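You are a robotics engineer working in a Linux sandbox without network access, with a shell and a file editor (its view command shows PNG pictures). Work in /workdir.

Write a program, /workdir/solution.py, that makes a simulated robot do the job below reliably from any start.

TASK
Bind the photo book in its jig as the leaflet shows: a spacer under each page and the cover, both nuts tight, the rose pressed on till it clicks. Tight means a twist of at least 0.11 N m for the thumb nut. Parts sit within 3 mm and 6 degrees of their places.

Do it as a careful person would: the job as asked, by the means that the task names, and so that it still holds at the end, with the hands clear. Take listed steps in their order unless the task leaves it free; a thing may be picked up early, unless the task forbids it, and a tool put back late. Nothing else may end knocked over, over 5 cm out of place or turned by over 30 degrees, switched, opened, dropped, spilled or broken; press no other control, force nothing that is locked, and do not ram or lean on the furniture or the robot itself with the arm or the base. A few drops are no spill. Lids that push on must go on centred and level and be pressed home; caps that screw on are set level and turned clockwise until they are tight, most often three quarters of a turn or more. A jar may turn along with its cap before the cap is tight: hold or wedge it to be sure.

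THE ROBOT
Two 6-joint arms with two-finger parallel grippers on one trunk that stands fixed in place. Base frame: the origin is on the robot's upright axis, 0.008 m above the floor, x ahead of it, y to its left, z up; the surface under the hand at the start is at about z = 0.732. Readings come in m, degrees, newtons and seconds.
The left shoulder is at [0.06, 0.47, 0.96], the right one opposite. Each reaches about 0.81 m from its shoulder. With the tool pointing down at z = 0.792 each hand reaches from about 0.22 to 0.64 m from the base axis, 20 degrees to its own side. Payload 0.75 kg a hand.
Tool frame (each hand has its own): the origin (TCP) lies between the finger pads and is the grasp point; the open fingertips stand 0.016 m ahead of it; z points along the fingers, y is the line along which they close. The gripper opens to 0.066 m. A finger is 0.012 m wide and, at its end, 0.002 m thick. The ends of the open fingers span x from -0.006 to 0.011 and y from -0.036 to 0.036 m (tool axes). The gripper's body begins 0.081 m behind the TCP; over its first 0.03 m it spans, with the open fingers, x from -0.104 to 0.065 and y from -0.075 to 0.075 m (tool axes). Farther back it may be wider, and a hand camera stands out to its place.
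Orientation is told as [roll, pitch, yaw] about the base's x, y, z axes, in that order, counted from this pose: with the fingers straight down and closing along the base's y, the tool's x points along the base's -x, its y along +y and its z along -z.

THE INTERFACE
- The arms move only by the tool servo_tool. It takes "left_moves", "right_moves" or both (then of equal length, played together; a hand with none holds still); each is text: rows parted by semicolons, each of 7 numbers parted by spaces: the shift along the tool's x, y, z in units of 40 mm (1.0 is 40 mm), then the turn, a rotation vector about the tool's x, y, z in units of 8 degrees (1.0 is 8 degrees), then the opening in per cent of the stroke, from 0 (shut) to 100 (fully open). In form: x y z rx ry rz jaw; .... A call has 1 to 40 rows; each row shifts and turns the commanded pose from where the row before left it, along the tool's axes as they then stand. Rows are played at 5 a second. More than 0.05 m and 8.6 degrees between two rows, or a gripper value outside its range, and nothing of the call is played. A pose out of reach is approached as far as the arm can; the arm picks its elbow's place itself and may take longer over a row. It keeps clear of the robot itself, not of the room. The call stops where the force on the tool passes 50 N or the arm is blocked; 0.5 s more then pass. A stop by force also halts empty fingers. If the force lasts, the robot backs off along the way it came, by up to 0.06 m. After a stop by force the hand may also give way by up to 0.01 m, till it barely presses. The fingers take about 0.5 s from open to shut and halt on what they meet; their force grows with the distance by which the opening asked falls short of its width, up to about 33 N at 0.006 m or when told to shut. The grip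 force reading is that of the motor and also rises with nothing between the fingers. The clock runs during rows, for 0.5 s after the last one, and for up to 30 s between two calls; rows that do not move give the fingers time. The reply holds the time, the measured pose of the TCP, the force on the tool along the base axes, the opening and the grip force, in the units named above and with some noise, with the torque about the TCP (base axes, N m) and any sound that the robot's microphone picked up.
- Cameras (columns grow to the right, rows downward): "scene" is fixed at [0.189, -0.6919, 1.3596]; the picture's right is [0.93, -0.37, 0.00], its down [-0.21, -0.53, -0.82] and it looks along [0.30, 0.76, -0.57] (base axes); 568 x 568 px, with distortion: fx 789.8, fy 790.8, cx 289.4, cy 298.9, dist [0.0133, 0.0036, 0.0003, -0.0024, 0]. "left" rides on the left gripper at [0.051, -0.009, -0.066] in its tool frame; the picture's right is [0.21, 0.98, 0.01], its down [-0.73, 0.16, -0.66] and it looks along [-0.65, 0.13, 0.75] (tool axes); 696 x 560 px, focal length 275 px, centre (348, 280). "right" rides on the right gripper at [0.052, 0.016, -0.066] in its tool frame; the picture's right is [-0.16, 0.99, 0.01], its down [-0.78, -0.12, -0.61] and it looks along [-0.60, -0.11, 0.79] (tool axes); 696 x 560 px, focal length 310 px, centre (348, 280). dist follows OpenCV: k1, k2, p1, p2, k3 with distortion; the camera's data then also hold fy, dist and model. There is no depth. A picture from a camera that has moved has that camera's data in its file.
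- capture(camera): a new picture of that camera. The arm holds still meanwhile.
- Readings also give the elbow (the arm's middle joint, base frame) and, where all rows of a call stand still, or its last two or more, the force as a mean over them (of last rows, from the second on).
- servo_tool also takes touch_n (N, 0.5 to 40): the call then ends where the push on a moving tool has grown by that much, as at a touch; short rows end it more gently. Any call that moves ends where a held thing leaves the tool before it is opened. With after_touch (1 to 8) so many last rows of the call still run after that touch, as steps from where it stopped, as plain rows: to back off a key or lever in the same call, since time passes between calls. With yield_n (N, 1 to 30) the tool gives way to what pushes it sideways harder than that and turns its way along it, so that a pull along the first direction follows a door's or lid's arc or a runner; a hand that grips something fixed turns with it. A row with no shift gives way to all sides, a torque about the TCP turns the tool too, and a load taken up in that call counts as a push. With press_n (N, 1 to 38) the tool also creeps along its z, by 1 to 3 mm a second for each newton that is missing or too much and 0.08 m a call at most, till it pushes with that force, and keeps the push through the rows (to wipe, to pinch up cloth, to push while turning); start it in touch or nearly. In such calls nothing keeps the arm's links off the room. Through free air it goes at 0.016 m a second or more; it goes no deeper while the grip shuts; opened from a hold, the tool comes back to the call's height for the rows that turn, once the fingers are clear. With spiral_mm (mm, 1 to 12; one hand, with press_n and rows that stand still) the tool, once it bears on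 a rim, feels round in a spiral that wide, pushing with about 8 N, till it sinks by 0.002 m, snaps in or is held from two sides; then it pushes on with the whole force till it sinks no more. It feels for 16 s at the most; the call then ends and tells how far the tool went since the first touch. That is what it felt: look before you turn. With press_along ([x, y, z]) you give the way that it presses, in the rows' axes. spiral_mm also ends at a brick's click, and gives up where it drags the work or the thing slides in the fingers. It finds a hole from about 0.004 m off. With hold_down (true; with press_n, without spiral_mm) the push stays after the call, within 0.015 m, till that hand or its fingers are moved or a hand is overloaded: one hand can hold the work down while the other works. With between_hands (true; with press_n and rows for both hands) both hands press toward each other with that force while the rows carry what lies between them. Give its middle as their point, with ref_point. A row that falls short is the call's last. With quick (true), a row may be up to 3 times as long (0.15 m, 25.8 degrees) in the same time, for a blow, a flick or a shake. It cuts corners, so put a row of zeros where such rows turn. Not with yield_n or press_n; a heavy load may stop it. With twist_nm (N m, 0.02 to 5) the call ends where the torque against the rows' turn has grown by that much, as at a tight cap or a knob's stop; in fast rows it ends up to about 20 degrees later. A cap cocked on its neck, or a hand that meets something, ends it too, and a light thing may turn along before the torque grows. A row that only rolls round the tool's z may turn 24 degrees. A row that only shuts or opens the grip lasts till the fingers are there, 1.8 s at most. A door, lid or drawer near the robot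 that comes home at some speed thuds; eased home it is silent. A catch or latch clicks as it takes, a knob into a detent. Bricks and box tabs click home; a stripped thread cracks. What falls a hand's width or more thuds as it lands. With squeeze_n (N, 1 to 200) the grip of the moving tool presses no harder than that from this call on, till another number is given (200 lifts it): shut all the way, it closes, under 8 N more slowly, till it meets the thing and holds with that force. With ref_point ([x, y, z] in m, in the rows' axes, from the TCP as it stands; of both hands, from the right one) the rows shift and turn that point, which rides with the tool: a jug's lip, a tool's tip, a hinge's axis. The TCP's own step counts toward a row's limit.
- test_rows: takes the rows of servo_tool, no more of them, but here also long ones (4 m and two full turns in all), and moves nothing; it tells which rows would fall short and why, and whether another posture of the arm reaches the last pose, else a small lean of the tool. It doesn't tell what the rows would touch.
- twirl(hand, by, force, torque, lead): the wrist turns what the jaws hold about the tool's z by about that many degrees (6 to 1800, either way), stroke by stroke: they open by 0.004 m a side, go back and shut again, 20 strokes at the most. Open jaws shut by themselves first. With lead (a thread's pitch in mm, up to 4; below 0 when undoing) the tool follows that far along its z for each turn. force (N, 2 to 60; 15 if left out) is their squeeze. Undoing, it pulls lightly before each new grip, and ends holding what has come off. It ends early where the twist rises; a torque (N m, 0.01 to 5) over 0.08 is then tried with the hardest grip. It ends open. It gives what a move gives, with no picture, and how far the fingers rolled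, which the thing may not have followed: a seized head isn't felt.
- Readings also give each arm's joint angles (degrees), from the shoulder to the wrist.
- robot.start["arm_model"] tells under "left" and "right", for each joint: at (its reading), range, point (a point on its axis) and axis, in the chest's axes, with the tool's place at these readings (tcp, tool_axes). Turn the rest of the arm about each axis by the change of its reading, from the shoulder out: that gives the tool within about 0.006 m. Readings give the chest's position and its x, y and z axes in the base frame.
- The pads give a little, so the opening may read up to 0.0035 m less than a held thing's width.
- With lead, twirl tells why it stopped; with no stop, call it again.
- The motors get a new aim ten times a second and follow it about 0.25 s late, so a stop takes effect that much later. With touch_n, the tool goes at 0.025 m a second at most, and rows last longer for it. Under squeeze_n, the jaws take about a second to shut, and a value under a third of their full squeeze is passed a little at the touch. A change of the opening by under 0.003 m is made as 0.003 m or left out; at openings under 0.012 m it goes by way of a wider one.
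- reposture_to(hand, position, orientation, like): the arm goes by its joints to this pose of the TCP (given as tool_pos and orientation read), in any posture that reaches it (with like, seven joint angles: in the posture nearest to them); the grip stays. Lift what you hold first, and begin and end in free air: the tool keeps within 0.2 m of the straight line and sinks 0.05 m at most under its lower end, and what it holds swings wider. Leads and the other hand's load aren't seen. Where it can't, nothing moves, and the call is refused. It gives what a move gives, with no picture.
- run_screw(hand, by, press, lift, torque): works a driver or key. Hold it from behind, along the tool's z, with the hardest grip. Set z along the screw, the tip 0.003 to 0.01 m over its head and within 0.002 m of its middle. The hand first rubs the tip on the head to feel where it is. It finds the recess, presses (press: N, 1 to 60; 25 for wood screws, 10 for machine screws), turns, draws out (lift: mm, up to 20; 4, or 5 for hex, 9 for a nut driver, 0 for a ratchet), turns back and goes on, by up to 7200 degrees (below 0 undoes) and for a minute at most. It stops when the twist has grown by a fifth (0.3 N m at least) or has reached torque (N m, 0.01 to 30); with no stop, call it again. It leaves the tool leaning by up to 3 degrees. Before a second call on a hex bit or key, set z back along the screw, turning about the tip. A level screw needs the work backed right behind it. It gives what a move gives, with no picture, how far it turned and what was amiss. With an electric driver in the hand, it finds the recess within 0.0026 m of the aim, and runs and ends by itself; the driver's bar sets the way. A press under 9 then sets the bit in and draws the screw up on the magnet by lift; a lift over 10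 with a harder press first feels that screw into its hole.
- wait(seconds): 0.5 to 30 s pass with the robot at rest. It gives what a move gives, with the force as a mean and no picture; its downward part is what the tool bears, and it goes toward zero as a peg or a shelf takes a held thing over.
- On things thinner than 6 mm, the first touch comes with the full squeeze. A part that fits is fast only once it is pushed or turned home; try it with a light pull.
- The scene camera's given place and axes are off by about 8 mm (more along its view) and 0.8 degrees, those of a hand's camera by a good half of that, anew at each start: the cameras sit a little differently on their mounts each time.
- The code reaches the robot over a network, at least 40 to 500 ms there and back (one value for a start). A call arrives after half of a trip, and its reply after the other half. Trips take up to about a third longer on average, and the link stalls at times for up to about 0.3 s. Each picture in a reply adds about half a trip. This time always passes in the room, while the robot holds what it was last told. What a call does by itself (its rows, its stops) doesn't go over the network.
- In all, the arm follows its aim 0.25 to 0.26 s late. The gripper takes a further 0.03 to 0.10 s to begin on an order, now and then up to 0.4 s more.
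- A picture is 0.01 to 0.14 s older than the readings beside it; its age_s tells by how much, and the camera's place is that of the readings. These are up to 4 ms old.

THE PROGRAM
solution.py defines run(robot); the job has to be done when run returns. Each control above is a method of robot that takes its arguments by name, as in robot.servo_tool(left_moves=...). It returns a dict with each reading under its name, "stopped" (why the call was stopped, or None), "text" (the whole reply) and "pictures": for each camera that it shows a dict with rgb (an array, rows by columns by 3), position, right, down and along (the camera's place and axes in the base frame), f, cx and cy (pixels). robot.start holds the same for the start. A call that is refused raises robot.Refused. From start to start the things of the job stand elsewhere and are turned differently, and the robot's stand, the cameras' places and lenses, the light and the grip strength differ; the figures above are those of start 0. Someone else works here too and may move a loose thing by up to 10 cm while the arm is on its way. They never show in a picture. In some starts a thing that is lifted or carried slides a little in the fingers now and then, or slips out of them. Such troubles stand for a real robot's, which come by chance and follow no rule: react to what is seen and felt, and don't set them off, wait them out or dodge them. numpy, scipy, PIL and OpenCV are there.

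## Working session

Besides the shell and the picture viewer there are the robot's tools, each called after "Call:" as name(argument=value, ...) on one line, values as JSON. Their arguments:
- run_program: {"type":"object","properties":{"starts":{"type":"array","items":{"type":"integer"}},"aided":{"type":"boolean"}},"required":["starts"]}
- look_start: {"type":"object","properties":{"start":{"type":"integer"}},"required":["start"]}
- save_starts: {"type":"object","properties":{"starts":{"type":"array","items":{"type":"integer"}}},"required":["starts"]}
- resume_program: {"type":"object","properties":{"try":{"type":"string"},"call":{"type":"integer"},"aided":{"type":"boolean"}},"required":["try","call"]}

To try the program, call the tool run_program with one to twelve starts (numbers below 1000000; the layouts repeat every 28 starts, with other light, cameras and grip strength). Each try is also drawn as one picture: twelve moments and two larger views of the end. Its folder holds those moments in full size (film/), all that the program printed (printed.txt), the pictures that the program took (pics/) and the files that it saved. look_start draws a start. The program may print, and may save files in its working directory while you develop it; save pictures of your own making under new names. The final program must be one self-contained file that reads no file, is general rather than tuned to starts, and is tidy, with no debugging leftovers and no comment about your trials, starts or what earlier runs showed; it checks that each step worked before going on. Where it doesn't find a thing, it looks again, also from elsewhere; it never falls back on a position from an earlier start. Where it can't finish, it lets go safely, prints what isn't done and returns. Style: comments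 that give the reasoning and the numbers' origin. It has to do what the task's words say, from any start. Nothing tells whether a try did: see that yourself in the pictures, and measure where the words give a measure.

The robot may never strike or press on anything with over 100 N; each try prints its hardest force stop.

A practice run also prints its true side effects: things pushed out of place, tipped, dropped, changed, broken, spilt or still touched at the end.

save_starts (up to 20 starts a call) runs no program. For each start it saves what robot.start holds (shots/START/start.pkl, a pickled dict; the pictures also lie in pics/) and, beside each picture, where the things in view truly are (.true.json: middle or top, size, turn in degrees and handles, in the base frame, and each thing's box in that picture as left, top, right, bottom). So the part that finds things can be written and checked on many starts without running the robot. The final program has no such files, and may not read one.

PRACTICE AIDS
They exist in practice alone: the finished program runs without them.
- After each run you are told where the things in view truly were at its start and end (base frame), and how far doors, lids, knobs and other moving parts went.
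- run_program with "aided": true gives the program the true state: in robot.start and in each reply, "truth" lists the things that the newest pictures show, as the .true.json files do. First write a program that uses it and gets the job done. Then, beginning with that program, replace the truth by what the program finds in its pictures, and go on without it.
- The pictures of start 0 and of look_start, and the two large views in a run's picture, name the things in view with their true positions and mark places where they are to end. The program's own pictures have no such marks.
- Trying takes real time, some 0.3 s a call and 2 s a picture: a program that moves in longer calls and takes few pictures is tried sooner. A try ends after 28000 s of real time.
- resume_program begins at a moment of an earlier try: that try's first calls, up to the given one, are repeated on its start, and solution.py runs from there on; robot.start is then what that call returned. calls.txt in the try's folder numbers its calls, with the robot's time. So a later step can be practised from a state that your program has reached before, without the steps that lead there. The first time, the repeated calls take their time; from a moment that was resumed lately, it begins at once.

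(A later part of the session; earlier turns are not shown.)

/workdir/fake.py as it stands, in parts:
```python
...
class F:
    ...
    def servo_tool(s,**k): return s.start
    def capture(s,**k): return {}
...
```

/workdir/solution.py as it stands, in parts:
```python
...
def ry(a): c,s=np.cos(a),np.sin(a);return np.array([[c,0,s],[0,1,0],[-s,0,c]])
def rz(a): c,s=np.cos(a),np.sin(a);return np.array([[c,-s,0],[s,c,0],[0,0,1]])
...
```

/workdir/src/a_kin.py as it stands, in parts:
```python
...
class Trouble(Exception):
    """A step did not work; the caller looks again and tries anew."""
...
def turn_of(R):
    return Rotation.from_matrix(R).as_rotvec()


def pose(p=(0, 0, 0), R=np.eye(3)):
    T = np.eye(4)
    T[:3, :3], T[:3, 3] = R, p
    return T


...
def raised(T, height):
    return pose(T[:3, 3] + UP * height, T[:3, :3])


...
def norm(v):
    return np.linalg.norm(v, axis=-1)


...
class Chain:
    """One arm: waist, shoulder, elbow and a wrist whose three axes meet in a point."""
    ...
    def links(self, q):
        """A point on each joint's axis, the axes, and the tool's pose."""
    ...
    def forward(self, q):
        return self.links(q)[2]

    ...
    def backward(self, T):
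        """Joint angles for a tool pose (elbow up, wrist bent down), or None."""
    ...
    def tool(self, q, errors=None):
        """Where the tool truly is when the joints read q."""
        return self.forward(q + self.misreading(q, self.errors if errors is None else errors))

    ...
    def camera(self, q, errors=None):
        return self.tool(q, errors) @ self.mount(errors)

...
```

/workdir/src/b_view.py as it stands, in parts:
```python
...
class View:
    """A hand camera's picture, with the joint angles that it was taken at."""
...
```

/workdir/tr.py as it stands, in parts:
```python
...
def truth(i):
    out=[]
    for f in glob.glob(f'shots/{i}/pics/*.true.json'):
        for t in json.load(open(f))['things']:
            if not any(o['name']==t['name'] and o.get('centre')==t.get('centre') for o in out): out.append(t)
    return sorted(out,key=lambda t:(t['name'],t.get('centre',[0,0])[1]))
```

```bash
cd /workdir; cat dev.py mont.py tr.py; cat exp2.py exp2r.py; cat fing.py
```

```text
import glob,pickle,time,sys,os,json
for _f in sorted(glob.glob('/workdir/src/*.py')): exec(compile(open(_f).read(),_f,'exec'))
from mont import mont
np.set_printoptions(suppress=True,linewidth=200,precision=2)
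def show(e): return f'dq {e[:6]/DEG} m {e[6:9]/MM} {e[9:12]/DEG} sag {e[12:]/DEG}'
def load5():
    st=pickle.load(open('shots/0/start.pkl','rb'));ch={s:Chain(st,s) for s in('right','left')}
    A=pickle.load(open('runs/005_start0/log.pkl','rb'))
    return ch,[View(ch[l[1]],l[3]['pictures'][l[1]],l[2][l[1]+'_opening']) for l in A if l[0]=='cap'],[l[1] for l in A if l[0]=='other']
def flat(v,T,lo,hi,res=.125*MM,z=0,grid=10,gamma=1):
    g=level_grid(np.array(lo)*MM,np.array(hi)*MM,res,z*MM).transpose(1,0,2)
    o=np.ascontiguousarray((255*(sample(v.rgb,v.pixels(put(T,g)),cv2.INTER_CUBIC)[...,::-1]/255)**gamma).astype(np.uint8))
    if grid:
        for x in range(-200,200,grid):
            for y in range(-200,200,grid):
                p=(int(round((x-lo[0])*MM/res)),int(round((y-lo[1])*MM/res)));cv2.drawMarker(o,p,(255,0,0) if x*y else (0,0,255),0,7)
    return o
import cv2,numpy as np,sys
def mont(files,out,cols,scale=1.0,crop=None):
    ims=[]
    for f in files:
        im=cv2.imread(f) if isinstance(f,str) else f
        if crop: im=im[crop[1]:crop[3],crop[0]:crop[2]]
        if scale!=1: im=cv2.resize(im,None,fx=scale,fy=scale,interpolation=cv2.INTER_CUBIC if scale>1 else cv2.INTER_AREA)
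        ims.append(im)
    h=max(i.shape[0] for i in ims);w=max(i.shape[1] for i in ims)
    rows=(len(ims)+cols-1)//cols
    o=np.zeros((rows*h,cols*w,3),np.uint8)
    for k,im in enumerate(ims):
        o[k//cols*h:k//cols*h+im.shape[0],k%cols*w:k%cols*w+im.shape[1]]=im
    cv2.imwrite(out,o)
import json,pickle,glob
def truth(i):
    out=[]
    for f in glob.glob(f'shots/{i}/pics/*.true.json'):
        for t in json.load(open(f))['things']:
            if not any(o['name']==t['name'] and o.get('centre')==t.get('centre') for o in out): out.append(t)
    return sorted(out,key=lambda t:(t['name'],t.get('centre',[0,0])[1]))
def tilt(yaw,t): return ori([0,0,yaw])@ry(np.radians(t))
def okq(q): return q is not None and q[1]<np.radians(62) and q[2]>np.radians(28) and np.radians(15)<q[4]<np.radians(118) and abs(q[5])<np.radians(168)
def movej(a,q):
    n=1
    while True:
        P=[fk(a.side,a.cq+(q-a.cq)*k/n) for k in range(n+1)]
        for k,(p,R) in enumerate(P): p[2]=max(p[2],P[0][0][2]+(P[-1][0][2]-P[0][0][2])*k/n)
        if all(np.linalg.norm(x[0]-y[0])<.035 and Rot.from_matrix(x[1].T@y[1]).magnitude()<.14 for x,y in zip(P,P[1:])): break
        n+=1
    P=P[1:]+[P[-1]]
    for k in range(0,len(P),40): a.path(P[k:k+40])
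def to(a,p,y,t):
    q=ik(a.side,np.array(p),tilt(y,t));assert okq(q),(p,y,t);movej(a,q)
def view(side,aim,yaw,t,h):
    R=tilt(yaw,t);d=R@np.array([-.3,0,1.]);c=np.array([*aim,.74])+d*h/d[2];p=c-R@[.051,0,-.067]
    p[0]=min(p[0],.47)
    for k in range(30):
        q=ik(side,p,R)
        if okq(q): return q
        v=sh(side)-p;v[2]=0;p=p+.01*v/np.linalg.norm(v)
VIEWS=[(.42,.05,20,5,.32),(.45,.18,-10,10,.28),(.45,.05,-50,25,.2),(.5,.1,-105,25,.26),(.36,.05,-90,5,.18),(.33,.2,20,25,.26),(.42,.05,50,0,.18),(.42,.15,100,25,.2),(.35,.05,150,5,.2),(.5,.15,170,25,.24)]
def survey(a):
    s=1 if a.side=='left' else -1
    for x,y,yaw,t,h in VIEWS:
        movej(a,view(a.side,(x,s*y),-s*yaw,t,h));a.cap()
def park(a):
    s=1 if a.side=='left' else -1
    to(a,[.3,s*.45,1.0],0,0)
def run(robot):
    b=Arm(robot,'left');a=Arm(robot,'right');park(b);survey(a)
    for p,y,t in [([.44,-.195,.79],86,30),([.44,-.195,.775],-94,30),([.44,-.195,.785],0,0),([.44,-.195,.785],170,10),([.316,-.11,.80],120,0),([.316,-.11,.775],16,30),([.316,-.11,.80],-70,0),([.40,-.08,.84],-70,20),([.479,-.033,.81],-86,30),([.479,-.04,.815],150,30),([.43,-.04,.82],20,-10),([.43,-.04,.79],0,-20),([.45,-.06,.83],0,-20),([.56,-.08,.82],30,-30),([.57,-.06,.775],50,-35),([.56,-.08,.82],30,-30),([.55,-.1,.82],-120,30),([.55,-.06,.785],-120,32),([.5,-.1,.85],-120,30),([.35,-.35,.85],0,20),([.35,-.35,.78],0,20)]:
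        to(a,p,y,t);a.cap()
    for j in (82,50,24,0,100):
        a.jaw=j;a.path([(a.cp,a.cR)]*2);a.cap()
    to(a,[.4,-.2,.86],0,20);to(a,[0.47,-0.04,0.83],-86,25)
    for k in range(8): a.path([(a.cp,a.cR)]);print('still',(a.p-a.cp)*1000)
    for k in range(20): a.path([(a.cp+[.0002,0,0],a.cR)]);print('tiny',(a.p-a.cp)*1000)
    for k in range(20): a.go(a.cp+[-.001,0,0],a.cR,step=.00026,extra=2);print('slow',(a.p-a.cp)*1000)
    park(a);survey(b)
    for p,y,t in [([.508,.168,.80],125,30),([.508,.168,.78],90,25),([.508,.168,.785],-8,0),([.508,.168,.785],-90,-15),([.40,.16,.79],75,30),([.31,.16,.79],93,30),([.35,.14,.9],-90,-20),([.35,.13,.93],-90,-53)]:
        to(b,p,y,t);b.cap()
    for y in (0,30,60,90,135,180):
        to(a,[.35,-.06,.86],y,0);b.cap();LOG.append(('other',a.o))
    pickle.dump(LOG,open('log.pkl','wb'))
from dev import *
from scipy.optimize import least_squares
ch,V,O=pickle.load(open('cal5.pkl','rb'))
# finger corners: A inner -x, B inner +x, C outer +x ; slopes
def lines(p):
    A=np.array([p[0],p[3],p[4]]);B=np.array([p[1],p[3],p[4]]);C=np.array([p[1],p[2],p[4]])
    return [(A,A+np.array([p[5],p[6],-1])*25),(A,B),(C,C+np.array([p[7],p[8],-1])*20)]
class FS:
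    def __init__(s,p,op):
        r=[]
        for sd in(1,-1):
            for (a,b),out in zip(lines(p),([-1,0,0],[0,0,1],[0,1,0])):
                m=np.array([1,sd,1])
                for t in np.linspace(.15,.85,10): r.append([*((a+(b-a)*t+[0,op/2/MM,0])*m),*((b-a)/norm(b-a)*m),*(np.array(out)*m),-1,0])
        s.rows=np.array(r)
    def edges(s,e): return s.rows
if __name__=='__main__':
    p=np.array([-1.5,8.5,2,0,16.4,-.35,.06,.35,.35]);vs=[V[i] for i in (31,32,35)]
    for v in V: v.free[:]=1
    for reach in(2,1.5,1,.5):
        F=[find_edges(v,FS(p,v.opening),v.tool,1,reach*MM) for v in vs]
        s=least_squares(lambda x:np.concatenate([(np.sum(v.pixels(put(v.tool,FS(x,v.opening).rows[:,:3]*MM))*f[1],1)-f[2])*f[4] for v,f in zip(vs,F)]+[(x-p)*.1]),p,loss='cauchy',f_scale=reach/2);p=s.x
    print(p.round(3).tolist(),np.median(abs(s.fun)))
    for i in (0,11,15,18,36,38,40,47,48):
        v=V[i];f=Fit([v],FS(p,v.opening),v.tool,1,[.003]*3+[1e-4]*4,(2,1,.7));print(i,put(inv(v.tool),f.T[:3,3])/MM,f.quality)
```

View /workdir/start0/pics/000_right.png

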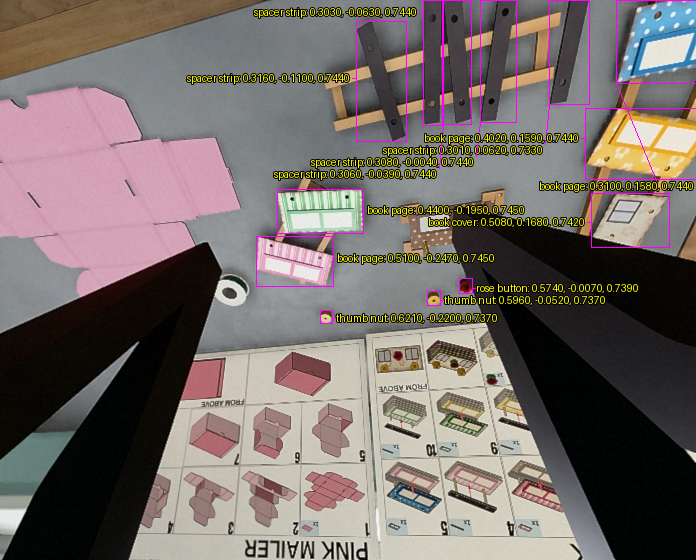

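View /workdir/start0/pics/000_scene.png

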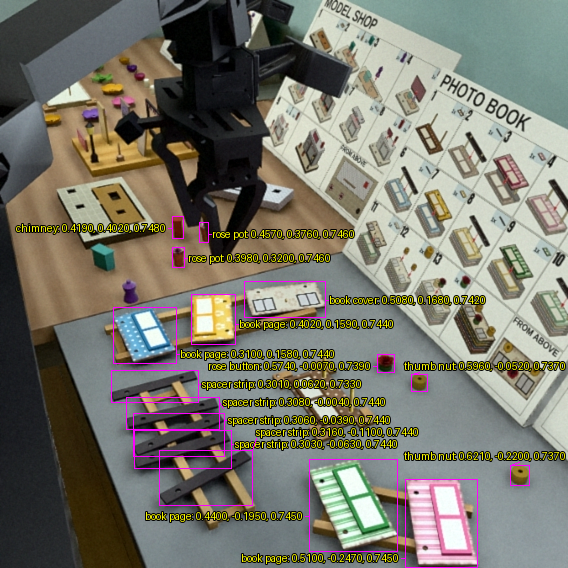

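```bash
cd /workdir; cat kin.py; ls runs/005_start0 runs/005_start0/pics | head -30; python -c "
from tr import *
for t in truth(0): print(t)
"
```

```text
import numpy as np, pickle, time
from scipy.spatial.transform import Rotation as Rot
R0=np.diag([-1.,1,-1])
def ori(r): return Rot.from_euler('xyz',r,degrees=True).as_matrix()@R0
def rx(a): c,s=np.cos(a),np.sin(a);return np.array([[1,0,0],[0,c,-s],[0,s,c]])
def ry(a): c,s=np.cos(a),np.sin(a);return np.array([[c,0,s],[0,1,0],[-s,0,c]])
def rz(a): c,s=np.cos(a),np.sin(a);return np.array([[c,-s,0],[s,c,0],[0,0,1]])
UP=np.hypot(.3,.06);KINK=np.arctan2(.06,.3);FORE=.3;HAND=.1997
FL=np.array([[0,0,1.],[0,1,0],[-1,0,0]])
SG={'right':np.array([1,1,1,1,1,1.]),'left':np.array([-1,1,1,-1,1,-1.])}
def sh(side): return np.array([.0601,.47 if side=='left' else -.47,.96])
def fk(side,q):
    A=rz(q[0]);B=A@ry(q[1]+KINK);e=sh(side)+B[:,2]*UP
    C=A@ry(q[1]+q[2]-np.pi/2);w=e+C[:,0]*FORE
    R=C@rx(q[3])@ry(q[4])@rx(q[5])@FL
    return w+R[:,2]*HAND,R
def ik(side,p,R):
    w=p-R[:,2]*HAND-sh(side);q0=np.arctan2(w[1],w[0]);r=np.hypot(w[0],w[1]);d=np.hypot(r,w[2])
    c=(d*d-UP**2-FORE**2)/(2*UP*FORE)
    if abs(c)>1: return None
    b=np.arccos(c);q1=np.arctan2(r,w[2])-np.arctan2(FORE*np.sin(b),UP+FORE*np.cos(b))-KINK;q2=b+KINK
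    M=(rz(q0)@ry(q1+q2-np.pi/2)).T@R@FL.T
    return np.array([q0,q1,q2,np.arctan2(M[1,0],-M[2,0]),np.arccos(M[0,0]),np.arctan2(M[0,1],M[0,2])])
def qread(o,side): return np.radians(np.array(o[side+'_joint angles'])[[0,1,3,4,5,6]])*SG[side]
LOG=[]
class Arm:
    def __init__(s,robot,side):
        s.r=robot;s.side=side;s.take(robot.start);s.cp=s.p.copy();s.cR=s.R.copy();s.jaw=100
        s.cq=ik(side,s.cp,s.cR)
    def take(s,o):
        s.o=o;s.p=np.array(o[s.side+'_tool_pos']);s.R=ori(o[s.side+'_orientation']);s.q=qread(o,s.side)
    def path(s,poses,**kw):
        rows=[]
        for p,R in poses:
            rows.append(' '.join('%.5f'%x for x in [*(s.cR.T@(p-s.cp)/.04),*(np.degrees(Rot.from_matrix(s.cR.T@R).as_rotvec())/8),s.jaw]));s.cp=p;s.cR=R
        o=s.r.servo_tool(**{s.side+'_moves':';'.join(rows)},**kw);s.take(o);s.cq=ik(s.side,s.cp,s.cR)
        LOG.append(('go',s.side,s.cp,s.cR,o))
        if 'reach' in o['text'] or o['stopped']: print(len(LOG),o['stopped'],[l for l in o['text'].split('\n') if 'reach' in l])
        return o
    def go(s,p,R,step=0.03,extra=0,**kw):
        p=np.array(p,float);assert ik(s.side,p,R) is not None
        rv=Rot.from_matrix(s.cR.T@R).as_rotvec()
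        n=int(max(1,np.ceil(np.linalg.norm(p-s.cp)/step),np.ceil(np.degrees(np.linalg.norm(rv))/8)))
        return s.path([(s.cp+(p-s.cp)*k/n,s.cR@Rot.from_rotvec(rv*k/n).as_matrix()) for k in range(1,n+1)]+[(p,R)]*extra,**kw)
    def goq(s,q,**kw): return s.go(*fk(s.side,q),**kw)
    def cap(s):
        o=s.r.capture(camera=s.side);LOG.append(('cap',s.side,s.o,o));return o
runs/005_start0:
calls.txt
film
film.png
log.pkl
pics
printed.txt
solution.py

runs/005_start0/pics:
000_left.json
000_left.png
000_right.json
000_right.png
000_scene.json
000_scene.png
003_right.json
003_right.png
006_right.json
006_right.png
008_right.json
008_right.png
011_right.json
011_right.png
013_right.json
013_right.png
016_right.json
016_right.png
018_right.json
018_right.png
{'name': 'book cover', 'centre': [0.508, 0.168, 0.742], 'size': [0.102, 0.054, 0.007], 'yaw': -8.0, 'tilt': 6, 'foot_top_z': [0.735, 0.75], 'box': [244, 281, 325, 317]}
{'name': 'book page', 'centre': [0.51, -0.247, 0.745], 'size': [0.102, 0.054, 0.007], 'yaw': 68.0, 'tilt': 0, 'foot_top_z': [0.742, 0.749], 'box': [405, 479, 477, 567]}
{'name': 'book page', 'centre': [0.44, -0.195, 0.745], 'size': [0.102, 0.054, 0.007], 'yaw': 86.0, 'tilt': 0, 'foot_top_z': [0.742, 0.749], 'box': [309, 459, 397, 551]}
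{'name': 'book page', 'centre': [0.31, 0.158, 0.744], 'size': [0.102, 0.054, 0.007], 'yaw': 93.0, 'tilt': 0, 'foot_top_z': [0.741, 0.747], 'box': [113, 307, 176, 363]}
{'name': 'book page', 'centre': [0.402, 0.159, 0.744], 'size': [0.102, 0.054, 0.007], 'yaw': -105.0, 'tilt': 0, 'foot_top_z': [0.741, 0.747], 'box': [191, 294, 235, 344]}
{'name': 'chimney', 'centre': [0.419, 0.402, 0.748], 'size': [0.015, 0.015, 0.032], 'yaw': -111.0, 'tilt': 0, 'foot_top_z': [0.731, 0.764], 'box': [172, 216, 183, 238]}
{'name': 'rose button', 'centre': [0.574, -0.007, 0.739], 'size': [0.022, 0.021, 0.015], 'yaw': -81.0, 'tilt': 0, 'foot_top_z': [0.731, 0.746], 'box': [377, 354, 394, 372]}
{'name': 'rose pot', 'centre': [0.398, 0.32, 0.746], 'size': [0.018, 0.018, 0.029], 'yaw': -50.0, 'tilt': 0, 'foot_top_z': [0.731, 0.76], 'box': [172, 247, 184, 267]}
{'name': 'rose pot', 'centre': [0.457, 0.376, 0.746], 'size': [0.018, 0.018, 0.029], 'yaw': -96.0, 'tilt': 0, 'foot_top_z': [0.731, 0.76], 'box': [199, 222, 208, 242]}
{'name': 'spacer strip', 'centre': [0.316, -0.11, 0.744], 'size': [0.102, 0.015, 0.004], 'yaw': 16.0, 'tilt': 0, 'foot_top_z': [0.742, 0.746], 'box': [159, 450, 252, 505]}
{'name': 'spacer strip', 'centre': [0.303, -0.063, 0.744], 'size': [0.102, 0.015, 0.004], 'yaw': 1.0, 'tilt': 0, 'foot_top_z': [0.742, 0.746], 'box': [134, 430, 231, 468]}
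{'name': 'spacer strip', 'centre': [0.306, -0.039, 0.744], 'size': [0.102, 0.015, 0.004], 'yaw': 10.0, 'tilt': 0, 'foot_top_z': [0.742, 0.746], 'box': [133, 413, 224, 456]}
{'name': 'spacer strip', 'centre': [0.308, -0.004, 0.744], 'size': [0.102, 0.015, 0.004], 'yaw': -2.0, 'tilt': 0, 'foot_top_z': [0.742, 0.746], 'box': [126, 397, 219, 429]}
{'name': 'spacer strip', 'centre': [0.301, 0.062, 0.733], 'size': [0.102, 0.015, 0.004], 'yaw': 2.0, 'tilt': 0, 'foot_top_z': [0.731, 0.735], 'box': [111, 370, 198, 402]}
{'name': 'thumb nut', 'centre': [0.621, -0.22, 0.737], 'size': [0.018, 0.018, 0.011], 'yaw': -175.0, 'tilt': 0, 'foot_top_z': [0.731, 0.743], 'box': [510, 465, 529, 485]}
{'name': 'thumb nut', 'centre': [0.596, -0.052, 0.737], 'size': [0.018, 0.018, 0.011], 'yaw': -133.0, 'tilt': 0, 'foot_top_z': [0.731, 0.743], 'box': [411, 374, 427, 391]}
```

```bash
cd /workdir; cat > lag.py <<'E'
from dev import *
st=pickle.load(open('shots/0/start.pkl','rb'));ch={s:Chain(st,s) for s in('right','left')}
SG={'right':np.ones(6),'left':np.array([-1,1,1,-1,1,-1.])}
A=pickle.load(open('runs/005_start0/log.pkl','rb'))
last={}
k=0
for l in A:
    if l[0]!='go': continue
    s=l[1];c=ch[s];aim=c.backward(pose(l[2],l[3]));o=l[4]
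    q=np.array(o[s+'_joint angles'])[[0,1,3,4,5,6]]*SG[s]*DEG
    P,_,T=c.links(q)
    k+=1
    if k==1: print({a:b for a,b in o.items() if a!='truth'})
    if s in last and (k<42 or k>88): print(s[0],(q/DEG).round(0),'d',((aim-last[s])/DEG).round(0),'lag',(aim-q)/DEG,'r %.2f %.2f'%(norm((P[3]-P[0])[:2]),norm((T[:3,3]-P[0])[:2])))
    last[s]=aim
E
python lag.py
```

```text
{'stopped': None, 'text': "t: 2.3\nleft_tool_pos: [0.301, 0.4506, 0.9993]\nleft_orientation: [-0.3, -0.1, 0.0]\nleft_contact_force: [8.7, -0.6, 3.6]\nleft_torque: [0.17, 0.28, -0.03]\nleft_opening: 0.066\nleft_grip_force: 0.0\nleft_joint angles: [4.3, -21.0, 0.0, 123.0, 0.3, 77.9, 4.2]\nleft_elbow: [0.0081, 0.4739, 1.2609]\nright_tool_pos: [0.3293, -0.1269, 1.0459]\nright_orientation: [-0.8, 0.5, 0.2]\nright_contact_force: [0.1, 0.0, 0.5]\nright_torque: [0.16, 0.0, 0.02]\nright_opening: 0.066\nright_grip_force: 0.0\nright_joint angles: [51.9, 16.0, 0.0, 71.4, -0.1, 93.6, 51.7]\nright_elbow: [0.1459, -0.3599, 1.232]\nleft joints allow a turn about the tool's z of: [180.0, -170.0]\nchest position: [0.0001, -0.0, 0.96]\nchest axes: [[1.0, 0.0, 0.0], [0.0, 1.0, 0.0], [0.0, 0.0, 1.0]]", 't': 2.3, 'left_tool_pos': [0.301, 0.4506, 0.9993], 'left_orientation': [-0.3, -0.1, 0.0], 'left_contact_force': [8.7, -0.6, 3.6], 'left_torque': [0.17, 0.28, -0.03], 'left_opening': 0.066, 'left_grip_force': 0.0, 'left_joint angles': [4.3, -21.0, 0.0, 123.0, 0.3, 77.9, 4.2], 'left_elbow': [0.0081, 0.4739, 1.2609], 'right_tool_pos': [0.3293, -0.1269, 1.0459], 'right_orientation': [-0.8, 0.5, 0.2], 'right_contact_force': [0.1, 0.0, 0.5], 'right_torque': [0.16, 0.0, 0.02], 'right_opening': 0.066, 'right_grip_force': 0.0, 'right_joint angles': [51.9, 16.0, 0.0, 71.4, -0.1, 93.6, 51.7], 'right_elbow': [0.1459, -0.3599, 1.232],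 "left joints allow a turn about the tool's z of": [180.0, -170.0], 'chest position': [0.0001, -0.0, 0.96], 'chest axes': [[1.0, 0.0, 0.0], [0.0, 1.0, 0.0], [0.0, 0.0, 1.0]], 'pictures': {}}
r [33. 35. 63.  7. 90. 43.] d [-16. -12.  30.   4. -15.  13.] lag [ 0.17 -1.37  0.02 -0.45  0.25  0.22] r 0.52 0.49
r [34. 51. 52. 25. 82. 80.] d [  1.  17. -11.  18. -10.  37.] lag [ 0.02  0.1  -0.02  0.   -0.41  0.19] r 0.56 0.56
r [ 31.  25.  88.  22.  52. 124.] d [ -3. -27.  37.  -3. -29.  45.] lag [ 0.05 -1.19  0.31 -0.56 -0.2   0.41] r 0.46 0.52
r [ 53.  35.  79.   4.  62. 141.] d [ 22.  12.  -9. -19.  10.  16.] lag [-0.01  0.24  0.07 -0.38 -0.05  0.48] r 0.50 0.51
r [ 38.  35.  69.   8. 100.  18.] d [ -14.   -0.  -10.    4.   38. -123.] lag [-0.04  0.01  0.38  0.07  0.   -0.13] r 0.51 0.43
r [49. 46. 56.  0. 77. -1.] d [ 11.  11. -12.  -8. -23. -19.] lag [ 0.1  -0.11  0.73 -0.1  -0.82  0.1 ] r 0.55 0.55
r [ 53.  50.  52. -18.  95. -46.] d [  4.   4.  -5. -18.  18. -45.] lag [ 0.23  0.07  0.4  -0.32 -0.13  0.03] r 0.56 0.51
r [ 58.  38.  72.  -6.  71. -90.] d [  5. -14.  21.  13. -24. -45.] lag [ 0.04 -1.75  1.13  0.51 -0.51 -0.22] r 0.51 0.51
r [  48.   28.   87.  -26.   55. -108.] d [ -9. -10.  15. -21. -16. -18.] lag [ 0.06 -1.32  0.91 -0.63 -0.55 -0.04] r 0.46 0.51
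r [ 44.  51.  66. -20.  86. -37.] d [ -4.  25. -22.   7.  31.  72.] lag [-0.22  0.19  0.05 -0.06  0.04  0.17] r 0.54 0.47
r [ 25.  35. 105.  49.  36.  79.] d [-19. -18.  40.  69. -51. 116.] lag [-0.21 -1.37  0.55 -0.24 -0.4   0.47] r 0.41 0.47
r [36. 37. 90.  1. 54. 36.] d [ 11.   3. -16. -49.  18. -44.] lag [ 0.1   0.24 -0.02 -0.8  -0.21  0.4 ] r 0.47 0.47
r [  39.   35.   96.  -10.   44. -123.] d [   3.   -3.    7.  -11.  -10. -159.] lag [ 0.2  -1.48  0.89 -0.46 -0.46 -0.05] r 0.45 0.47
r [ 54.  32.  96.  -0.  52. -66.] d [15. -3.  1. 11.  8. 58.] lag [ 0.19 -1.39  0.81  0.1   0.08  0.49] r 0.45 0.44
r [48. 50. 72. 15. 84. 26.] d [ -7.  19. -25.  15.  33.  92.] lag [-0.04  0.32 -0.07  0.13  0.3   0.29] r 0.52 0.44
r [ 54.  32.  97.   0.  51. 124.] d [  7. -19.  25. -15. -33.  98.] lag [ 0.29 -1.29  0.41 -0.1   0.28  0.59] r 0.44 0.44
r [ 42.  35.  83.  22.  56. 100.] d [-13.   4. -15.  22.   5. -24.] lag [ 0.09  0.18 -0.09  0.33 -0.01  0.05] r 0.49 0.52
r [ 39.  50.  63.  31.  53. 108.] d [ -4.  15. -19.   9.  -4.   8.] lag [-0.21 -0.12  0.24  0.19 -0.32 -0.31] r 0.54 0.61
r [ 55.  61.  41. -30.  77. -88.] d [  17.   10.  -22.  -62.   24. -196.] lag [ 0.19 -0.27  0.75 -0.3  -0.3   0.08] r 0.58 0.60
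r [51. 48. 64. -6. 61. 33.] d [ -4. -15.  23.  25. -16. 121.] lag [-0.09 -1.78  0.65 -0.02 -0.33  0.56] r 0.54 0.57
r [ 55.  48.  70. -21.  52.  66.] d [  4.   1.   6. -15.  -9.  33.] lag [ 0.16 -0.67  0.8  -0.26 -0.34  0.3 ] r 0.53 0.57
r [ 52.  44.  71. -19.  54.  61.] d [-3. -5.  0.  2.  3. -5.] lag [ 0.29 -1.69  0.48 -0.02  0.32  0.11] r 0.52 0.57
r [39. 48. 66. -8. 37. 15.] d [-12.   5.  -5.  11. -19. -47.] lag [ 0.14 -0.07  0.36  0.   -0.68 -0.23] r 0.54 0.63
r [ 36.  55.  64.  17.  28. -26.] d [ -3.   7.  -3.  25.  -8. -41.] lag [ 0.05  0.04  0.07 -0.39 -0.44  0.27] r 0.54 0.65
r [39. 50. 66. -7. 36. 14.] d [  3.  -7.   3. -25.   8.  41.] lag [ 0.24 -1.97  0.76 -0.5   0.02  0.47] r 0.54 0.63
r [ 33.  47.  70.  22.  39. 138.] d [ -7.  -2.   5.  30.   2. 124.] lag [-0.1  -1.85  1.01  0.05 -0.71  0.08] r 0.53 0.61
r [ 36.  53.  64.  23.  36. 140.] d [ 3.  7. -6.  0. -3.  2.] lag [ 0.17 -0.36  0.66 -0.56 -0.99  0.48] r 0.54 0.64
r [ 36.  36.  84.  22.  34. 141.] d [ -0. -18.  20.  -1.  -0.   1.] lag [ 0.12 -1.47  0.37 -0.63 -0.08  0.6 ] r 0.48 0.57
r [ 18.  18. 112.   8.  70.  15.] d [ -17.  -18.   28.  -14.   35. -126.] lag [ 0.12 -1.23  0.74 -0.95  0.06  0.55] r 0.38 0.32
r [ 18.  27. 113.   8.  58.  13.] d [  0.  10.   2.   1. -11.  -2.] lag [ 0.02 -0.11  1.05 -0.96 -0.19  0.41] r 0.38 0.32
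r [ 19.  27. 113.   8.  58.  13.] d [0. 0. 0. 0. 0. 0.] lag [-0.08 -0.31  1.05 -0.86 -0.19  0.51] r 0.38 0.32
r [ 19.  27. 113.   8.  58.  13.] d [0. 0. 0. 0. 0. 0.] lag [-0.08 -0.31  1.05 -0.66 -0.19  0.21] r 0.38 0.32
r [ 19.  27. 113.   8.  58.  13.] d [0. 0. 0. 0. 0. 0.] lag [-0.08 -0.31  1.05 -0.76 -0.19  0.61] r 0.38 0.32
r [ 19.  27. 113.   8.  58.  13.] d [0. 0. 0. 0. 0. 0.] lag [-0.28 -0.31  1.05 -0.76 -0.19  0.61] r 0.38 0.32
r [ 19.  27. 113.   8.  58.  13.] d [0. 0. 0. 0. 0. 0.] lag [-0.28 -0.31  1.05 -0.86 -0.19  0.61] r 0.38 0.32
r [33. 34. 81. 11. 82. 30.] d [ 15.   7. -33.   4.  24.  17.] lag [ 0.18 -0.04  0.01 -0.31  0.16  0.61] r 0.49 0.43
r [ 39.  48.  63.  24.  57. 114.] d [  6.  13. -17.  13. -26.  84.] lag [ 0.35 -0.42  0.89  0.01 -0.79  0.36] r 0.54 0.60
r [ 39.  48.  63.  24.  57. 114.] d [0. 0. 0. 0. 0. 0.] lag [ 0.35 -0.42  0.89  0.01 -0.79  0.36] r 0.54 0.60
r [ 39.  48.  63.  24.  57. 114.] d [0. 0. 0. 0. 0. 0.] lag [ 0.35 -0.42  0.89  0.01 -0.79  0.36] r 0.54 0.60
l [-50.  46.  32.  -2. 106. -30.] d [-45.  67. -90.  -3.  28. -25.] lag [ 0.39 -0.66  0.91 -0.67 -0.31  0.09] r 0.55 0.54
l [-33.  35.  62.  -6.  91. -43.] d [ 16. -12.  30.  -4. -15. -13.] lag [ 0.03 -1.47  0.62 -0.75 -0.06 -0.02] r 0.52 0.49
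l [-34.  50.  52. -25.  81. -79.] d [ -1.  17. -11. -18. -10. -37.] lag [-0.22  0.4  -0.61 -0.5  -0.22 -0.49] r 0.56 0.56
l [ -31.   25.   88.  -22.   52. -125.] d [  3. -27.  37.   3. -29. -45.] lag [ 0.15 -1.38  0.41 -0.44 -0.    0.09] r 0.46 0.52
l [ -53.   35.   79.   -3.   61. -141.] d [-22.  12.  -9.  19.  10. -16.] lag [ 0.01  0.04 -0.32 -0.62  0.54  0.02] r 0.50 0.51
l [-38.  36.  70.  -7.  99. -18.] d [ 14.  -0. -10.  -4.  38. 123.] lag [ 0.04 -0.49 -0.52 -0.37  0.4   0.23] r 0.51 0.43
l [-50.  46.  58.   0.  76.   0.] d [-11.  11. -12.   8. -23.  19.] lag [ 0.1   0.19 -0.46 -0.4  -0.13  0.4 ] r 0.55 0.55
l [-53.  51.  52.  18.  95.  45.] d [-4.  4. -5. 18. 18. 45.] lag [-0.23 -0.33  0.41 -0.48 -0.24  0.26] r 0.56 0.51
l [-58.  38.  72.   6.  71.  90.] d [ -5. -14.  21. -13. -24.  45.] lag [-0.14 -1.75  0.64 -1.11 -0.21  0.32] r 0.51 0.51
l [-48.  28.  88.  26.  55. 108.] d [  9. -10.  15.  21. -16.  18.] lag [-0.06 -1.71  0.71 -0.26  0.05  0.33] r 0.46 0.51
l [ -30.   35.   95.  -31.   25. -128.] d [  19.    9.    8.  -57.  -30. -237.] lag [ 0.09  0.3   0.68 -0.21 -0.17 -0.13] r 0.45 0.54
l [-26.  44.  81. -31.  48. -97.] d [  3.   9. -15.   0.  23.  32.] lag [ 0.09  0.03 -0.03 -0.05  0.35  0.25] r 0.50 0.54
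l [-34.  50.  65.  -0.  66. -26.] d [ -8.   5. -16.  31.  18.  70.] lag [-0.29  0.04  0.12  0.1  -0.07 -0.09] r 0.54 0.54
l [-29.  47.  75. -16.  54.  70.] d [  5.  -5.  11. -16. -12.  96.] lag [ 0.   -1.64  0.86 -0.47 -0.43  0.31] r 0.52 0.54
l [-30.  35. 102. -43.  45. -73.] d [  -1.  -12.   27.  -27.   -9. -143.] lag [-0.28 -1.4   0.92 -0.56 -0.17 -0.37] r 0.43 0.46
l [-41.  23. 126. -66.  23. -73.] d [-10. -12.  24. -22. -21.  -0.] lag [-0.08 -1.48  0.67  0.58  0.37 -1.06] r 0.33 0.40
l [-42.  15. 106. -19.  48.  59.] d [ -1.  -7. -21.  46.  25. 134.] lag [-0.07 -1.01 -0.49 -0.7   0.45  0.6 ] r 0.39 0.44
l [-32.  11. 119. -74.  44. 113.] d [ 10.  -4.  14. -55.  -4.  53.] lag [ 0.29 -1.07  0.7  -0.38  0.16 -0.13] r 0.35 0.45
r [54. 36. 75.  0. 69. 54.] d [ 50.  57. -47.   0. -10.  50.] lag [ 0.44 -0.03  0.67  0.   -0.75  0.84] r 0.50 0.50
r [54. 36. 75. -0. 69. 24.] d [ -0.  -0.   0.   0.  -0. -30.] lag [ 0.54 -0.03  0.67  0.2  -0.35  0.44] r 0.50 0.50
r [54. 36. 75.  0. 69. -6.] d [  0.   0.   0.  -0.   0. -30.] lag [ 0.54 -0.13  0.67 -0.   -0.45  0.74] r 0.50 0.50
r [ 54.  36.  75.  -0.  69. -35.] d [  0.   0.   0.  -0.   0. -30.] lag [ 0.54 -0.13  0.67  0.2  -0.45  0.14] r 0.50 0.50
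r [ 54.  36.  75.   0.  69. -81.] d [  0.   0.   0.  -0.   0. -45.] lag [ 0.54 -0.13  0.67 -0.   -0.25  0.74] r 0.50 0.50
r [  54.   36.   75.   -0.   69. -126.] d [  0.   0.   0.   0.   0. -45.] lag [ 0.64 -0.13  0.67  0.1  -0.15  0.24] r 0.50 0.51
```

```bash
cd /workdir; cat > src/d_arm.py <<'E'
# ------------------------------------------------------------------------------ motion

DOWN = np.diag([-1.0, 1.0, -1.0])       # the tool's axes at roll = pitch = yaw = 0
STROKE = 66 * MM
# Joint ranges, some degrees inside arm_model's, and clear of the stretched elbow and wrist.
LOWEST = np.array([-150, -40, 27, -150, 14, -170]) * DEG
HIGHEST = np.array([150, 67, 150, 150, 120, 170]) * DEG


def tool_axes(yaw, tilt):
    """Fingers down, then leant about the line they close along; tilt > 0 raises the camera."""
    return rz(yaw) @ DOWN @ ry(tilt)


def room(q):
    """How far a posture is from the nearest end of a joint's range; below 0 it is past it."""
    return -1.0 if q is None else min(np.min(q - LOWEST), np.min(HIGHEST - q))


class Arm:
    """Moves one arm, and makes up for its soft, sticky joints.

    A joint trails its aim by an angle that depends on the way it last turned: up to two
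    degrees at the shoulder, or 2 cm at the fingers. These lags are learnt from the readings
    after each free move and added to the next aims.
    """

    def __init__(self, robot, side):
        self.robot, self.side = robot, side
        self.sign = 1 if side == "left" else -1
        self.chain = Chain(robot.start, side)
        self.read(robot.start)
        self.aim, self.jaw = self.q.copy(), self.opening
        self.lag = np.zeros((2, 6))             # while turning backward, and forward
        self.way = np.zeros(6, int)

    def read(self, reply):
        axes = Rotation.from_euler("xyz", reply[self.side + "_orientation"], degrees=True).as_matrix()
        self.q = self.chain.backward(pose(reply[self.side + "_tool_pos"], axes @ DOWN))
        self.opening = reply[self.side + "_opening"]
        self.reply = reply

    @property
    def T(self):
        return self.chain.tool(self.q)

    def play(self, aims, **options):
        """Sends joint aims as rows; each row starts from the pose last commanded."""
        rows, at = [], self.chain.forward(self.aim)
        for aim in aims:
            step = gap(at, self.chain.forward(aim))
            parts = int(max(norm(step[:3]) / (44 * MM), norm(step[3:]) / (8 * DEG))) + 1
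            for between in np.linspace(self.aim, aim, parts + 1)[1:]:
                to = self.chain.forward(between)
                move, at = inv(at) @ to, to
                numbers = [*move[:3, 3] / (40 * MM), *turn_of(move[:3, :3]) / (8 * DEG),
                           np.clip(100 * self.jaw / STROKE, 0, 100)]
                rows.append(" ".join(f"{n:.5f}" for n in numbers))
            self.aim = np.array(aim)
        for first in range(0, len(rows), 40):
            self.read(self.robot.servo_tool(**{self.side + "_moves": ";".join(rows[first:first + 40])}, **options))
            if self.reply["stopped"] or "out of reach" in self.reply["text"]:
                self.aim = self.q.copy()        # the robot starts anew from where it is
                raise Trouble(f"the {self.side} arm stopped short: {self.reply['stopped'] or 'out of reach'}")

    def follow(self, path, learn=True, **options):
        """Makes the joints' readings follow a path of postures."""
        aims, last, lag = [], self.q, self.aim - self.q
        for q in path:
            turning = abs(q - last) > 0.002 * DEG
            self.way = np.where(turning, q > last, self.way)
            lag = np.where(turning, self.lag[self.way, range(6)], lag)
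            aims.append(q + lag)
            last = q
        self.play(aims + aims[-1:], **options)
        if learn:
            self.lag[self.way, range(6)] = self.aim - self.q

    def swing(self, q):
        """Goes to a posture by the joints, easing in and out, and without dipping on the way."""
        here, there = self.chain.forward(self.q), self.chain.forward(q)
        steps = 5 + int(max(norm(there[:3, 3] - here[:3, 3]) / (25 * MM), np.max(abs(q - self.q)) / (5 * DEG)))
        path = []
        for s in (1 - np.cos(np.linspace(0, np.pi, steps + 1)[1:])) / 2:
            between = self.q + s * (q - self.q)
            T = self.chain.forward(between)
            lifted = self.chain.backward(raised(T, here[2, 3] + s * (there[2, 3] - here[2, 3]) - T[2, 3]))
            path.append(lifted if room(lifted) > -3 * DEG else between)
        self.follow(path)

    def look(self):
        picture = self.robot.capture(camera=self.side)["pictures"][self.side]
        return View(self.chain, picture, self.opening)


E
cat > build.sh <<'E'
#!/bin/bash
# build.sh [extra files]
cd /workdir; cat src/*.py "$@" > solution.py; python -m py_compile solution.py
E
chmod +x build.sh
cat > e3.py <<'E'
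def run(robot):
    np.set_printoptions(suppress=True,linewidth=200,precision=2)
    a=Arm(robot,'right');c=a.chain
    def rep(tag,T): 
        e=gap(T,a.T);print(tag,'err',e[:3]/MM,e[3:]/DEG,'eq',(a.q-c.backward(T))/DEG,'lag',(a.aim-a.q)/DEG,a.way)
    rng=np.random.default_rng(0)
    for k in range(5):
        T=pose([.47,-.04,.80]+rng.normal(size=3)*[.02,.02,.005],tool_axes(-88*DEG,30*DEG))
        a.swing(c.backward(pose([.35,-.1,.86],tool_axes(rng.uniform(-90,90)*DEG,30*DEG))))
        a.swing(c.backward(raised(T,.02)));rep('swing',raised(T,.02))
        a.swing(c.backward(T));rep('down',T)
        for i in range(5):
            a.follow(np.linspace(a.q,c.backward(T),5)[1:]);rep(' settle',T)
        for i in range(1,5):
            U=raised(T,-.002*i);a.follow(np.linspace(a.q,c.backward(U),9)[1:]);rep(' sink',U)
    for j in (.05,.04,.03,.02,.03,.066):
        a.jaw=j;a.play([a.aim]);rep('jaw',U)
    for i in range(4):
        a.play([a.aim]*20);rep('still',U)
    for j in range(6):
        for d in [1]*8+[-1]*8:
            aim=a.aim.copy();aim[j]+=d*DEG*[.1,.35,.25,.2,.2,.2][j];a.play(np.linspace(a.aim,aim,3 if j%2 else 13)[1:]);print('j',j,d,(a.aim-c.backward(U))[j]/DEG,(a.q-c.backward(U))/DEG)
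    print(a.reply['t'])
E
./build.sh e3.py
```

```text
(no output)
```

Call:
run_program(starts=[0], aided=true)

```text
start 0: the program ran to its end; ended at 407 s after 166 calls; force stops 0; side effects: none; picture: runs/006_start0/film.png
truly, at the start (base frame, m): spacer strip middle [0.301, 0.062, 0.733], turned 2.0 degrees; book page middle [0.51, -0.247, 0.745], turned 68.0 degrees; spacer strip middle [0.308, -0.004, 0.744], turned -2.0 degrees; book page middle [0.31, 0.158, 0.744], turned 93.0 degrees; spacer strip middle [0.306, -0.039, 0.744], turned 10.0 degrees; book page middle [0.402, 0.159, 0.744], turned -105.0 degrees; spacer strip middle [0.303, -0.063, 0.744], turned 1.0 degrees; book page middle [0.44, -0.195, 0.745], turned 86.0 degrees; spacer strip middle [0.316, -0.11, 0.744], turned 16.0 degrees; book cover middle [0.508, 0.168, 0.742], turned -8.0 degrees; thumb nut middle [0.596, -0.052, 0.737], turned -133.0 degrees; thumb nut middle [0.621, -0.22, 0.737], turned -175.0 degrees; rose button middle [0.574, -0.007, 0.739], turned -81.0 degrees; rose pot middle [0.457, 0.376, 0.746], turned -96.0 degrees; rose pot middle [0.398, 0.32, 0.746], turned -50.0 degrees; chimney middle [0.419, 0.402, 0.748], turned -111.0 degrees
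truly, at the end (base frame, m): spacer strip middle [0.301, 0.062, 0.733], turned 2.0 degrees; book page middle [0.51, -0.247, 0.745], turned 68.0 degrees; spacer strip middle [0.308, -0.004, 0.744], turned -2.0 degrees; book page middle [0.31, 0.158, 0.744], turned 93.0 degrees; spacer strip middle [0.306, -0.039, 0.744], turned 10.0 degrees; book page middle [0.402, 0.159, 0.744], turned -105.0 degrees; spacer strip middle [0.303, -0.063, 0.744], turned 1.0 degrees; book page middle [0.44, -0.195, 0.745], turned 86.0 degrees; spacer strip middle [0.316, -0.11, 0.744], turned 16.0 degrees; book cover middle [0.508, 0.168, 0.742], turned -8.0 degrees; thumb nut middle [0.596, -0.052, 0.737], turned -133.0 degrees; thumb nut middle [0.621, -0.22, 0.737], turned -175.0 degrees; rose button middle [0.574, -0.007, 0.739], turned -81.0 degrees; book back board middle [0.479, -0.034, 0.753], turned -86.0 degrees; board rest middle [0.315, -0.059, 0.737], turned 6.0 degrees; board rest middle [0.473, -0.224, 0.737], turned -126.0 degrees
 3 -1 0.657636860259135 [ 0.06  1.44 -0.17  1.26 -0.51  0.12]
j 3 -1 0.4576368602591348 [ 0.04  1.46 -0.22  0.89 -0.25  0.29]
j 3 -1 0.2576368602591345 [ 0.04  1.43 -0.14  0.89 -0.33  0.19]
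j 3 -1 0.05763686025913422 [ 0.07  1.43 -0.16  0.52 -0.47  0.31]
j 3 -1 -0.14236313974086606 [ 0.04  1.43 -0.15  0.65 -0.54  0.1 ]
j 3 -1 -0.34236313974086635 [ 0.04  1.53 -0.33 -0.09 -0.35  0.15]
j 3 -1 -0.5423631397408666 [ 0.04  1.44 -0.35  0.   -0.23  0.21]
j 4 1 -0.19983664342687427 [ 0.05  1.46 -0.3   0.02 -0.34  0.09]
j 4 1 0.00016335657312600794 [ 0.01  1.55 -0.2   0.05 -0.3   0.05]
j 4 1 0.20016335657312628 [ 0.05  1.49 -0.16 -0.07  0.17  0.1 ]
j 4 1 0.40016335657312657 [ 0.06  1.45  0.03  0.45  0.07 -0.33]
j 4 1 0.6001633565731268 [ 0.06  1.43  0.14  0.4   0.11 -0.33]
j 4 1 0.8001633565731271 [ 0.03  1.49  0.31  0.76  0.52 -0.53]
j 4 1 1.0001633565731274 [ 0.05  1.42  0.45  0.69  0.52 -0.4 ]
j 4 1 1.2001633565731278 [ 0.1   1.43  0.57  0.58  0.69 -0.24]
j 4 -1 1.0001633565731274 [ 0.1   1.42  0.58  0.48  0.81 -0.16]
j 4 -1 0.8001633565731271 [ 0.1   1.39  0.4   0.48  0.91 -0.17]
j 4 -1 0.6001633565731268 [ 0.09  1.44 -0.14  0.08  1.03 -0.05]
j 4 -1 0.40016335657312657 [ 0.12  1.38 -0.02  0.03  0.77 -0.02]
j 4 -1 0.20016335657312628 [ 0.09  1.42 -0.09  0.45  0.42 -0.33]
j 4 -1 0.00016335657312600794 [ 0.01  1.39  0.09  0.3  -0.35 -0.19]
j 4 -1 -0.19983664342687427 [ 0.02  1.4   0.02  0.11 -0.31  0.07]
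j 4 -1 -0.3998366434268745 [-0.01  1.39 -0.27  0.08 -0.08  0.01]
j 5 1 0.77821828854149 [-0.01  1.39 -0.27  0.08 -0.08  0.01]
j 5 1 0.9782182885414903 [ 0.01  1.35 -0.22  0.11 -0.42  0.01]
j 5 1 1.1782182885414905 [-0.    1.38 -0.27  0.11 -0.34  0.09]
j 5 1 1.3782182885414909 [ 0.    1.4  -0.48 -0.05 -0.02  0.9 ]
j 5 1 1.578218288541491 [ 0.    1.4  -0.48 -0.05 -0.02  0.9 ]
j 5 1 1.7782182885414914 [ 0.01  1.4  -0.47 -0.49 -0.09  1.65]
j 5 1 1.9782182885414916 [ 0.03  1.35 -0.39 -0.47 -0.43  1.64]
j 5 1 2.178218288541492 [ 0.03  1.34 -0.37 -0.49 -0.49  1.74]
j 5 -1 1.9782182885414916 [ 0.03  1.34 -0.37 -0.49 -0.49  1.74]
j 5 -1 1.7782182885414914 [ 0.01  1.36 -0.36 -0.32 -0.54  1.58]
j 5 -1 1.578218288541491 [-0.01  1.4  -0.45 -0.19 -0.42  1.14]
j 5 -1 1.3782182885414909 [ 0.    1.39 -0.4  -0.16 -0.46  1.29]
j 5 -1 1.1782182885414905 [ 0.    1.37 -0.41 -0.26 -0.27  1.11]
j 5 -1 0.9782182885414903 [ 0.01  1.39 -0.45 -0.39 -0.17  1.14]
j 5 -1 0.77821828854149 [-0.    1.38 -0.4  -0.09 -0.21  0.28]
j 5 -1 0.5782182885414897 [-0.    1.38 -0.4  -0.09 -0.21  0.28]
407.2
```

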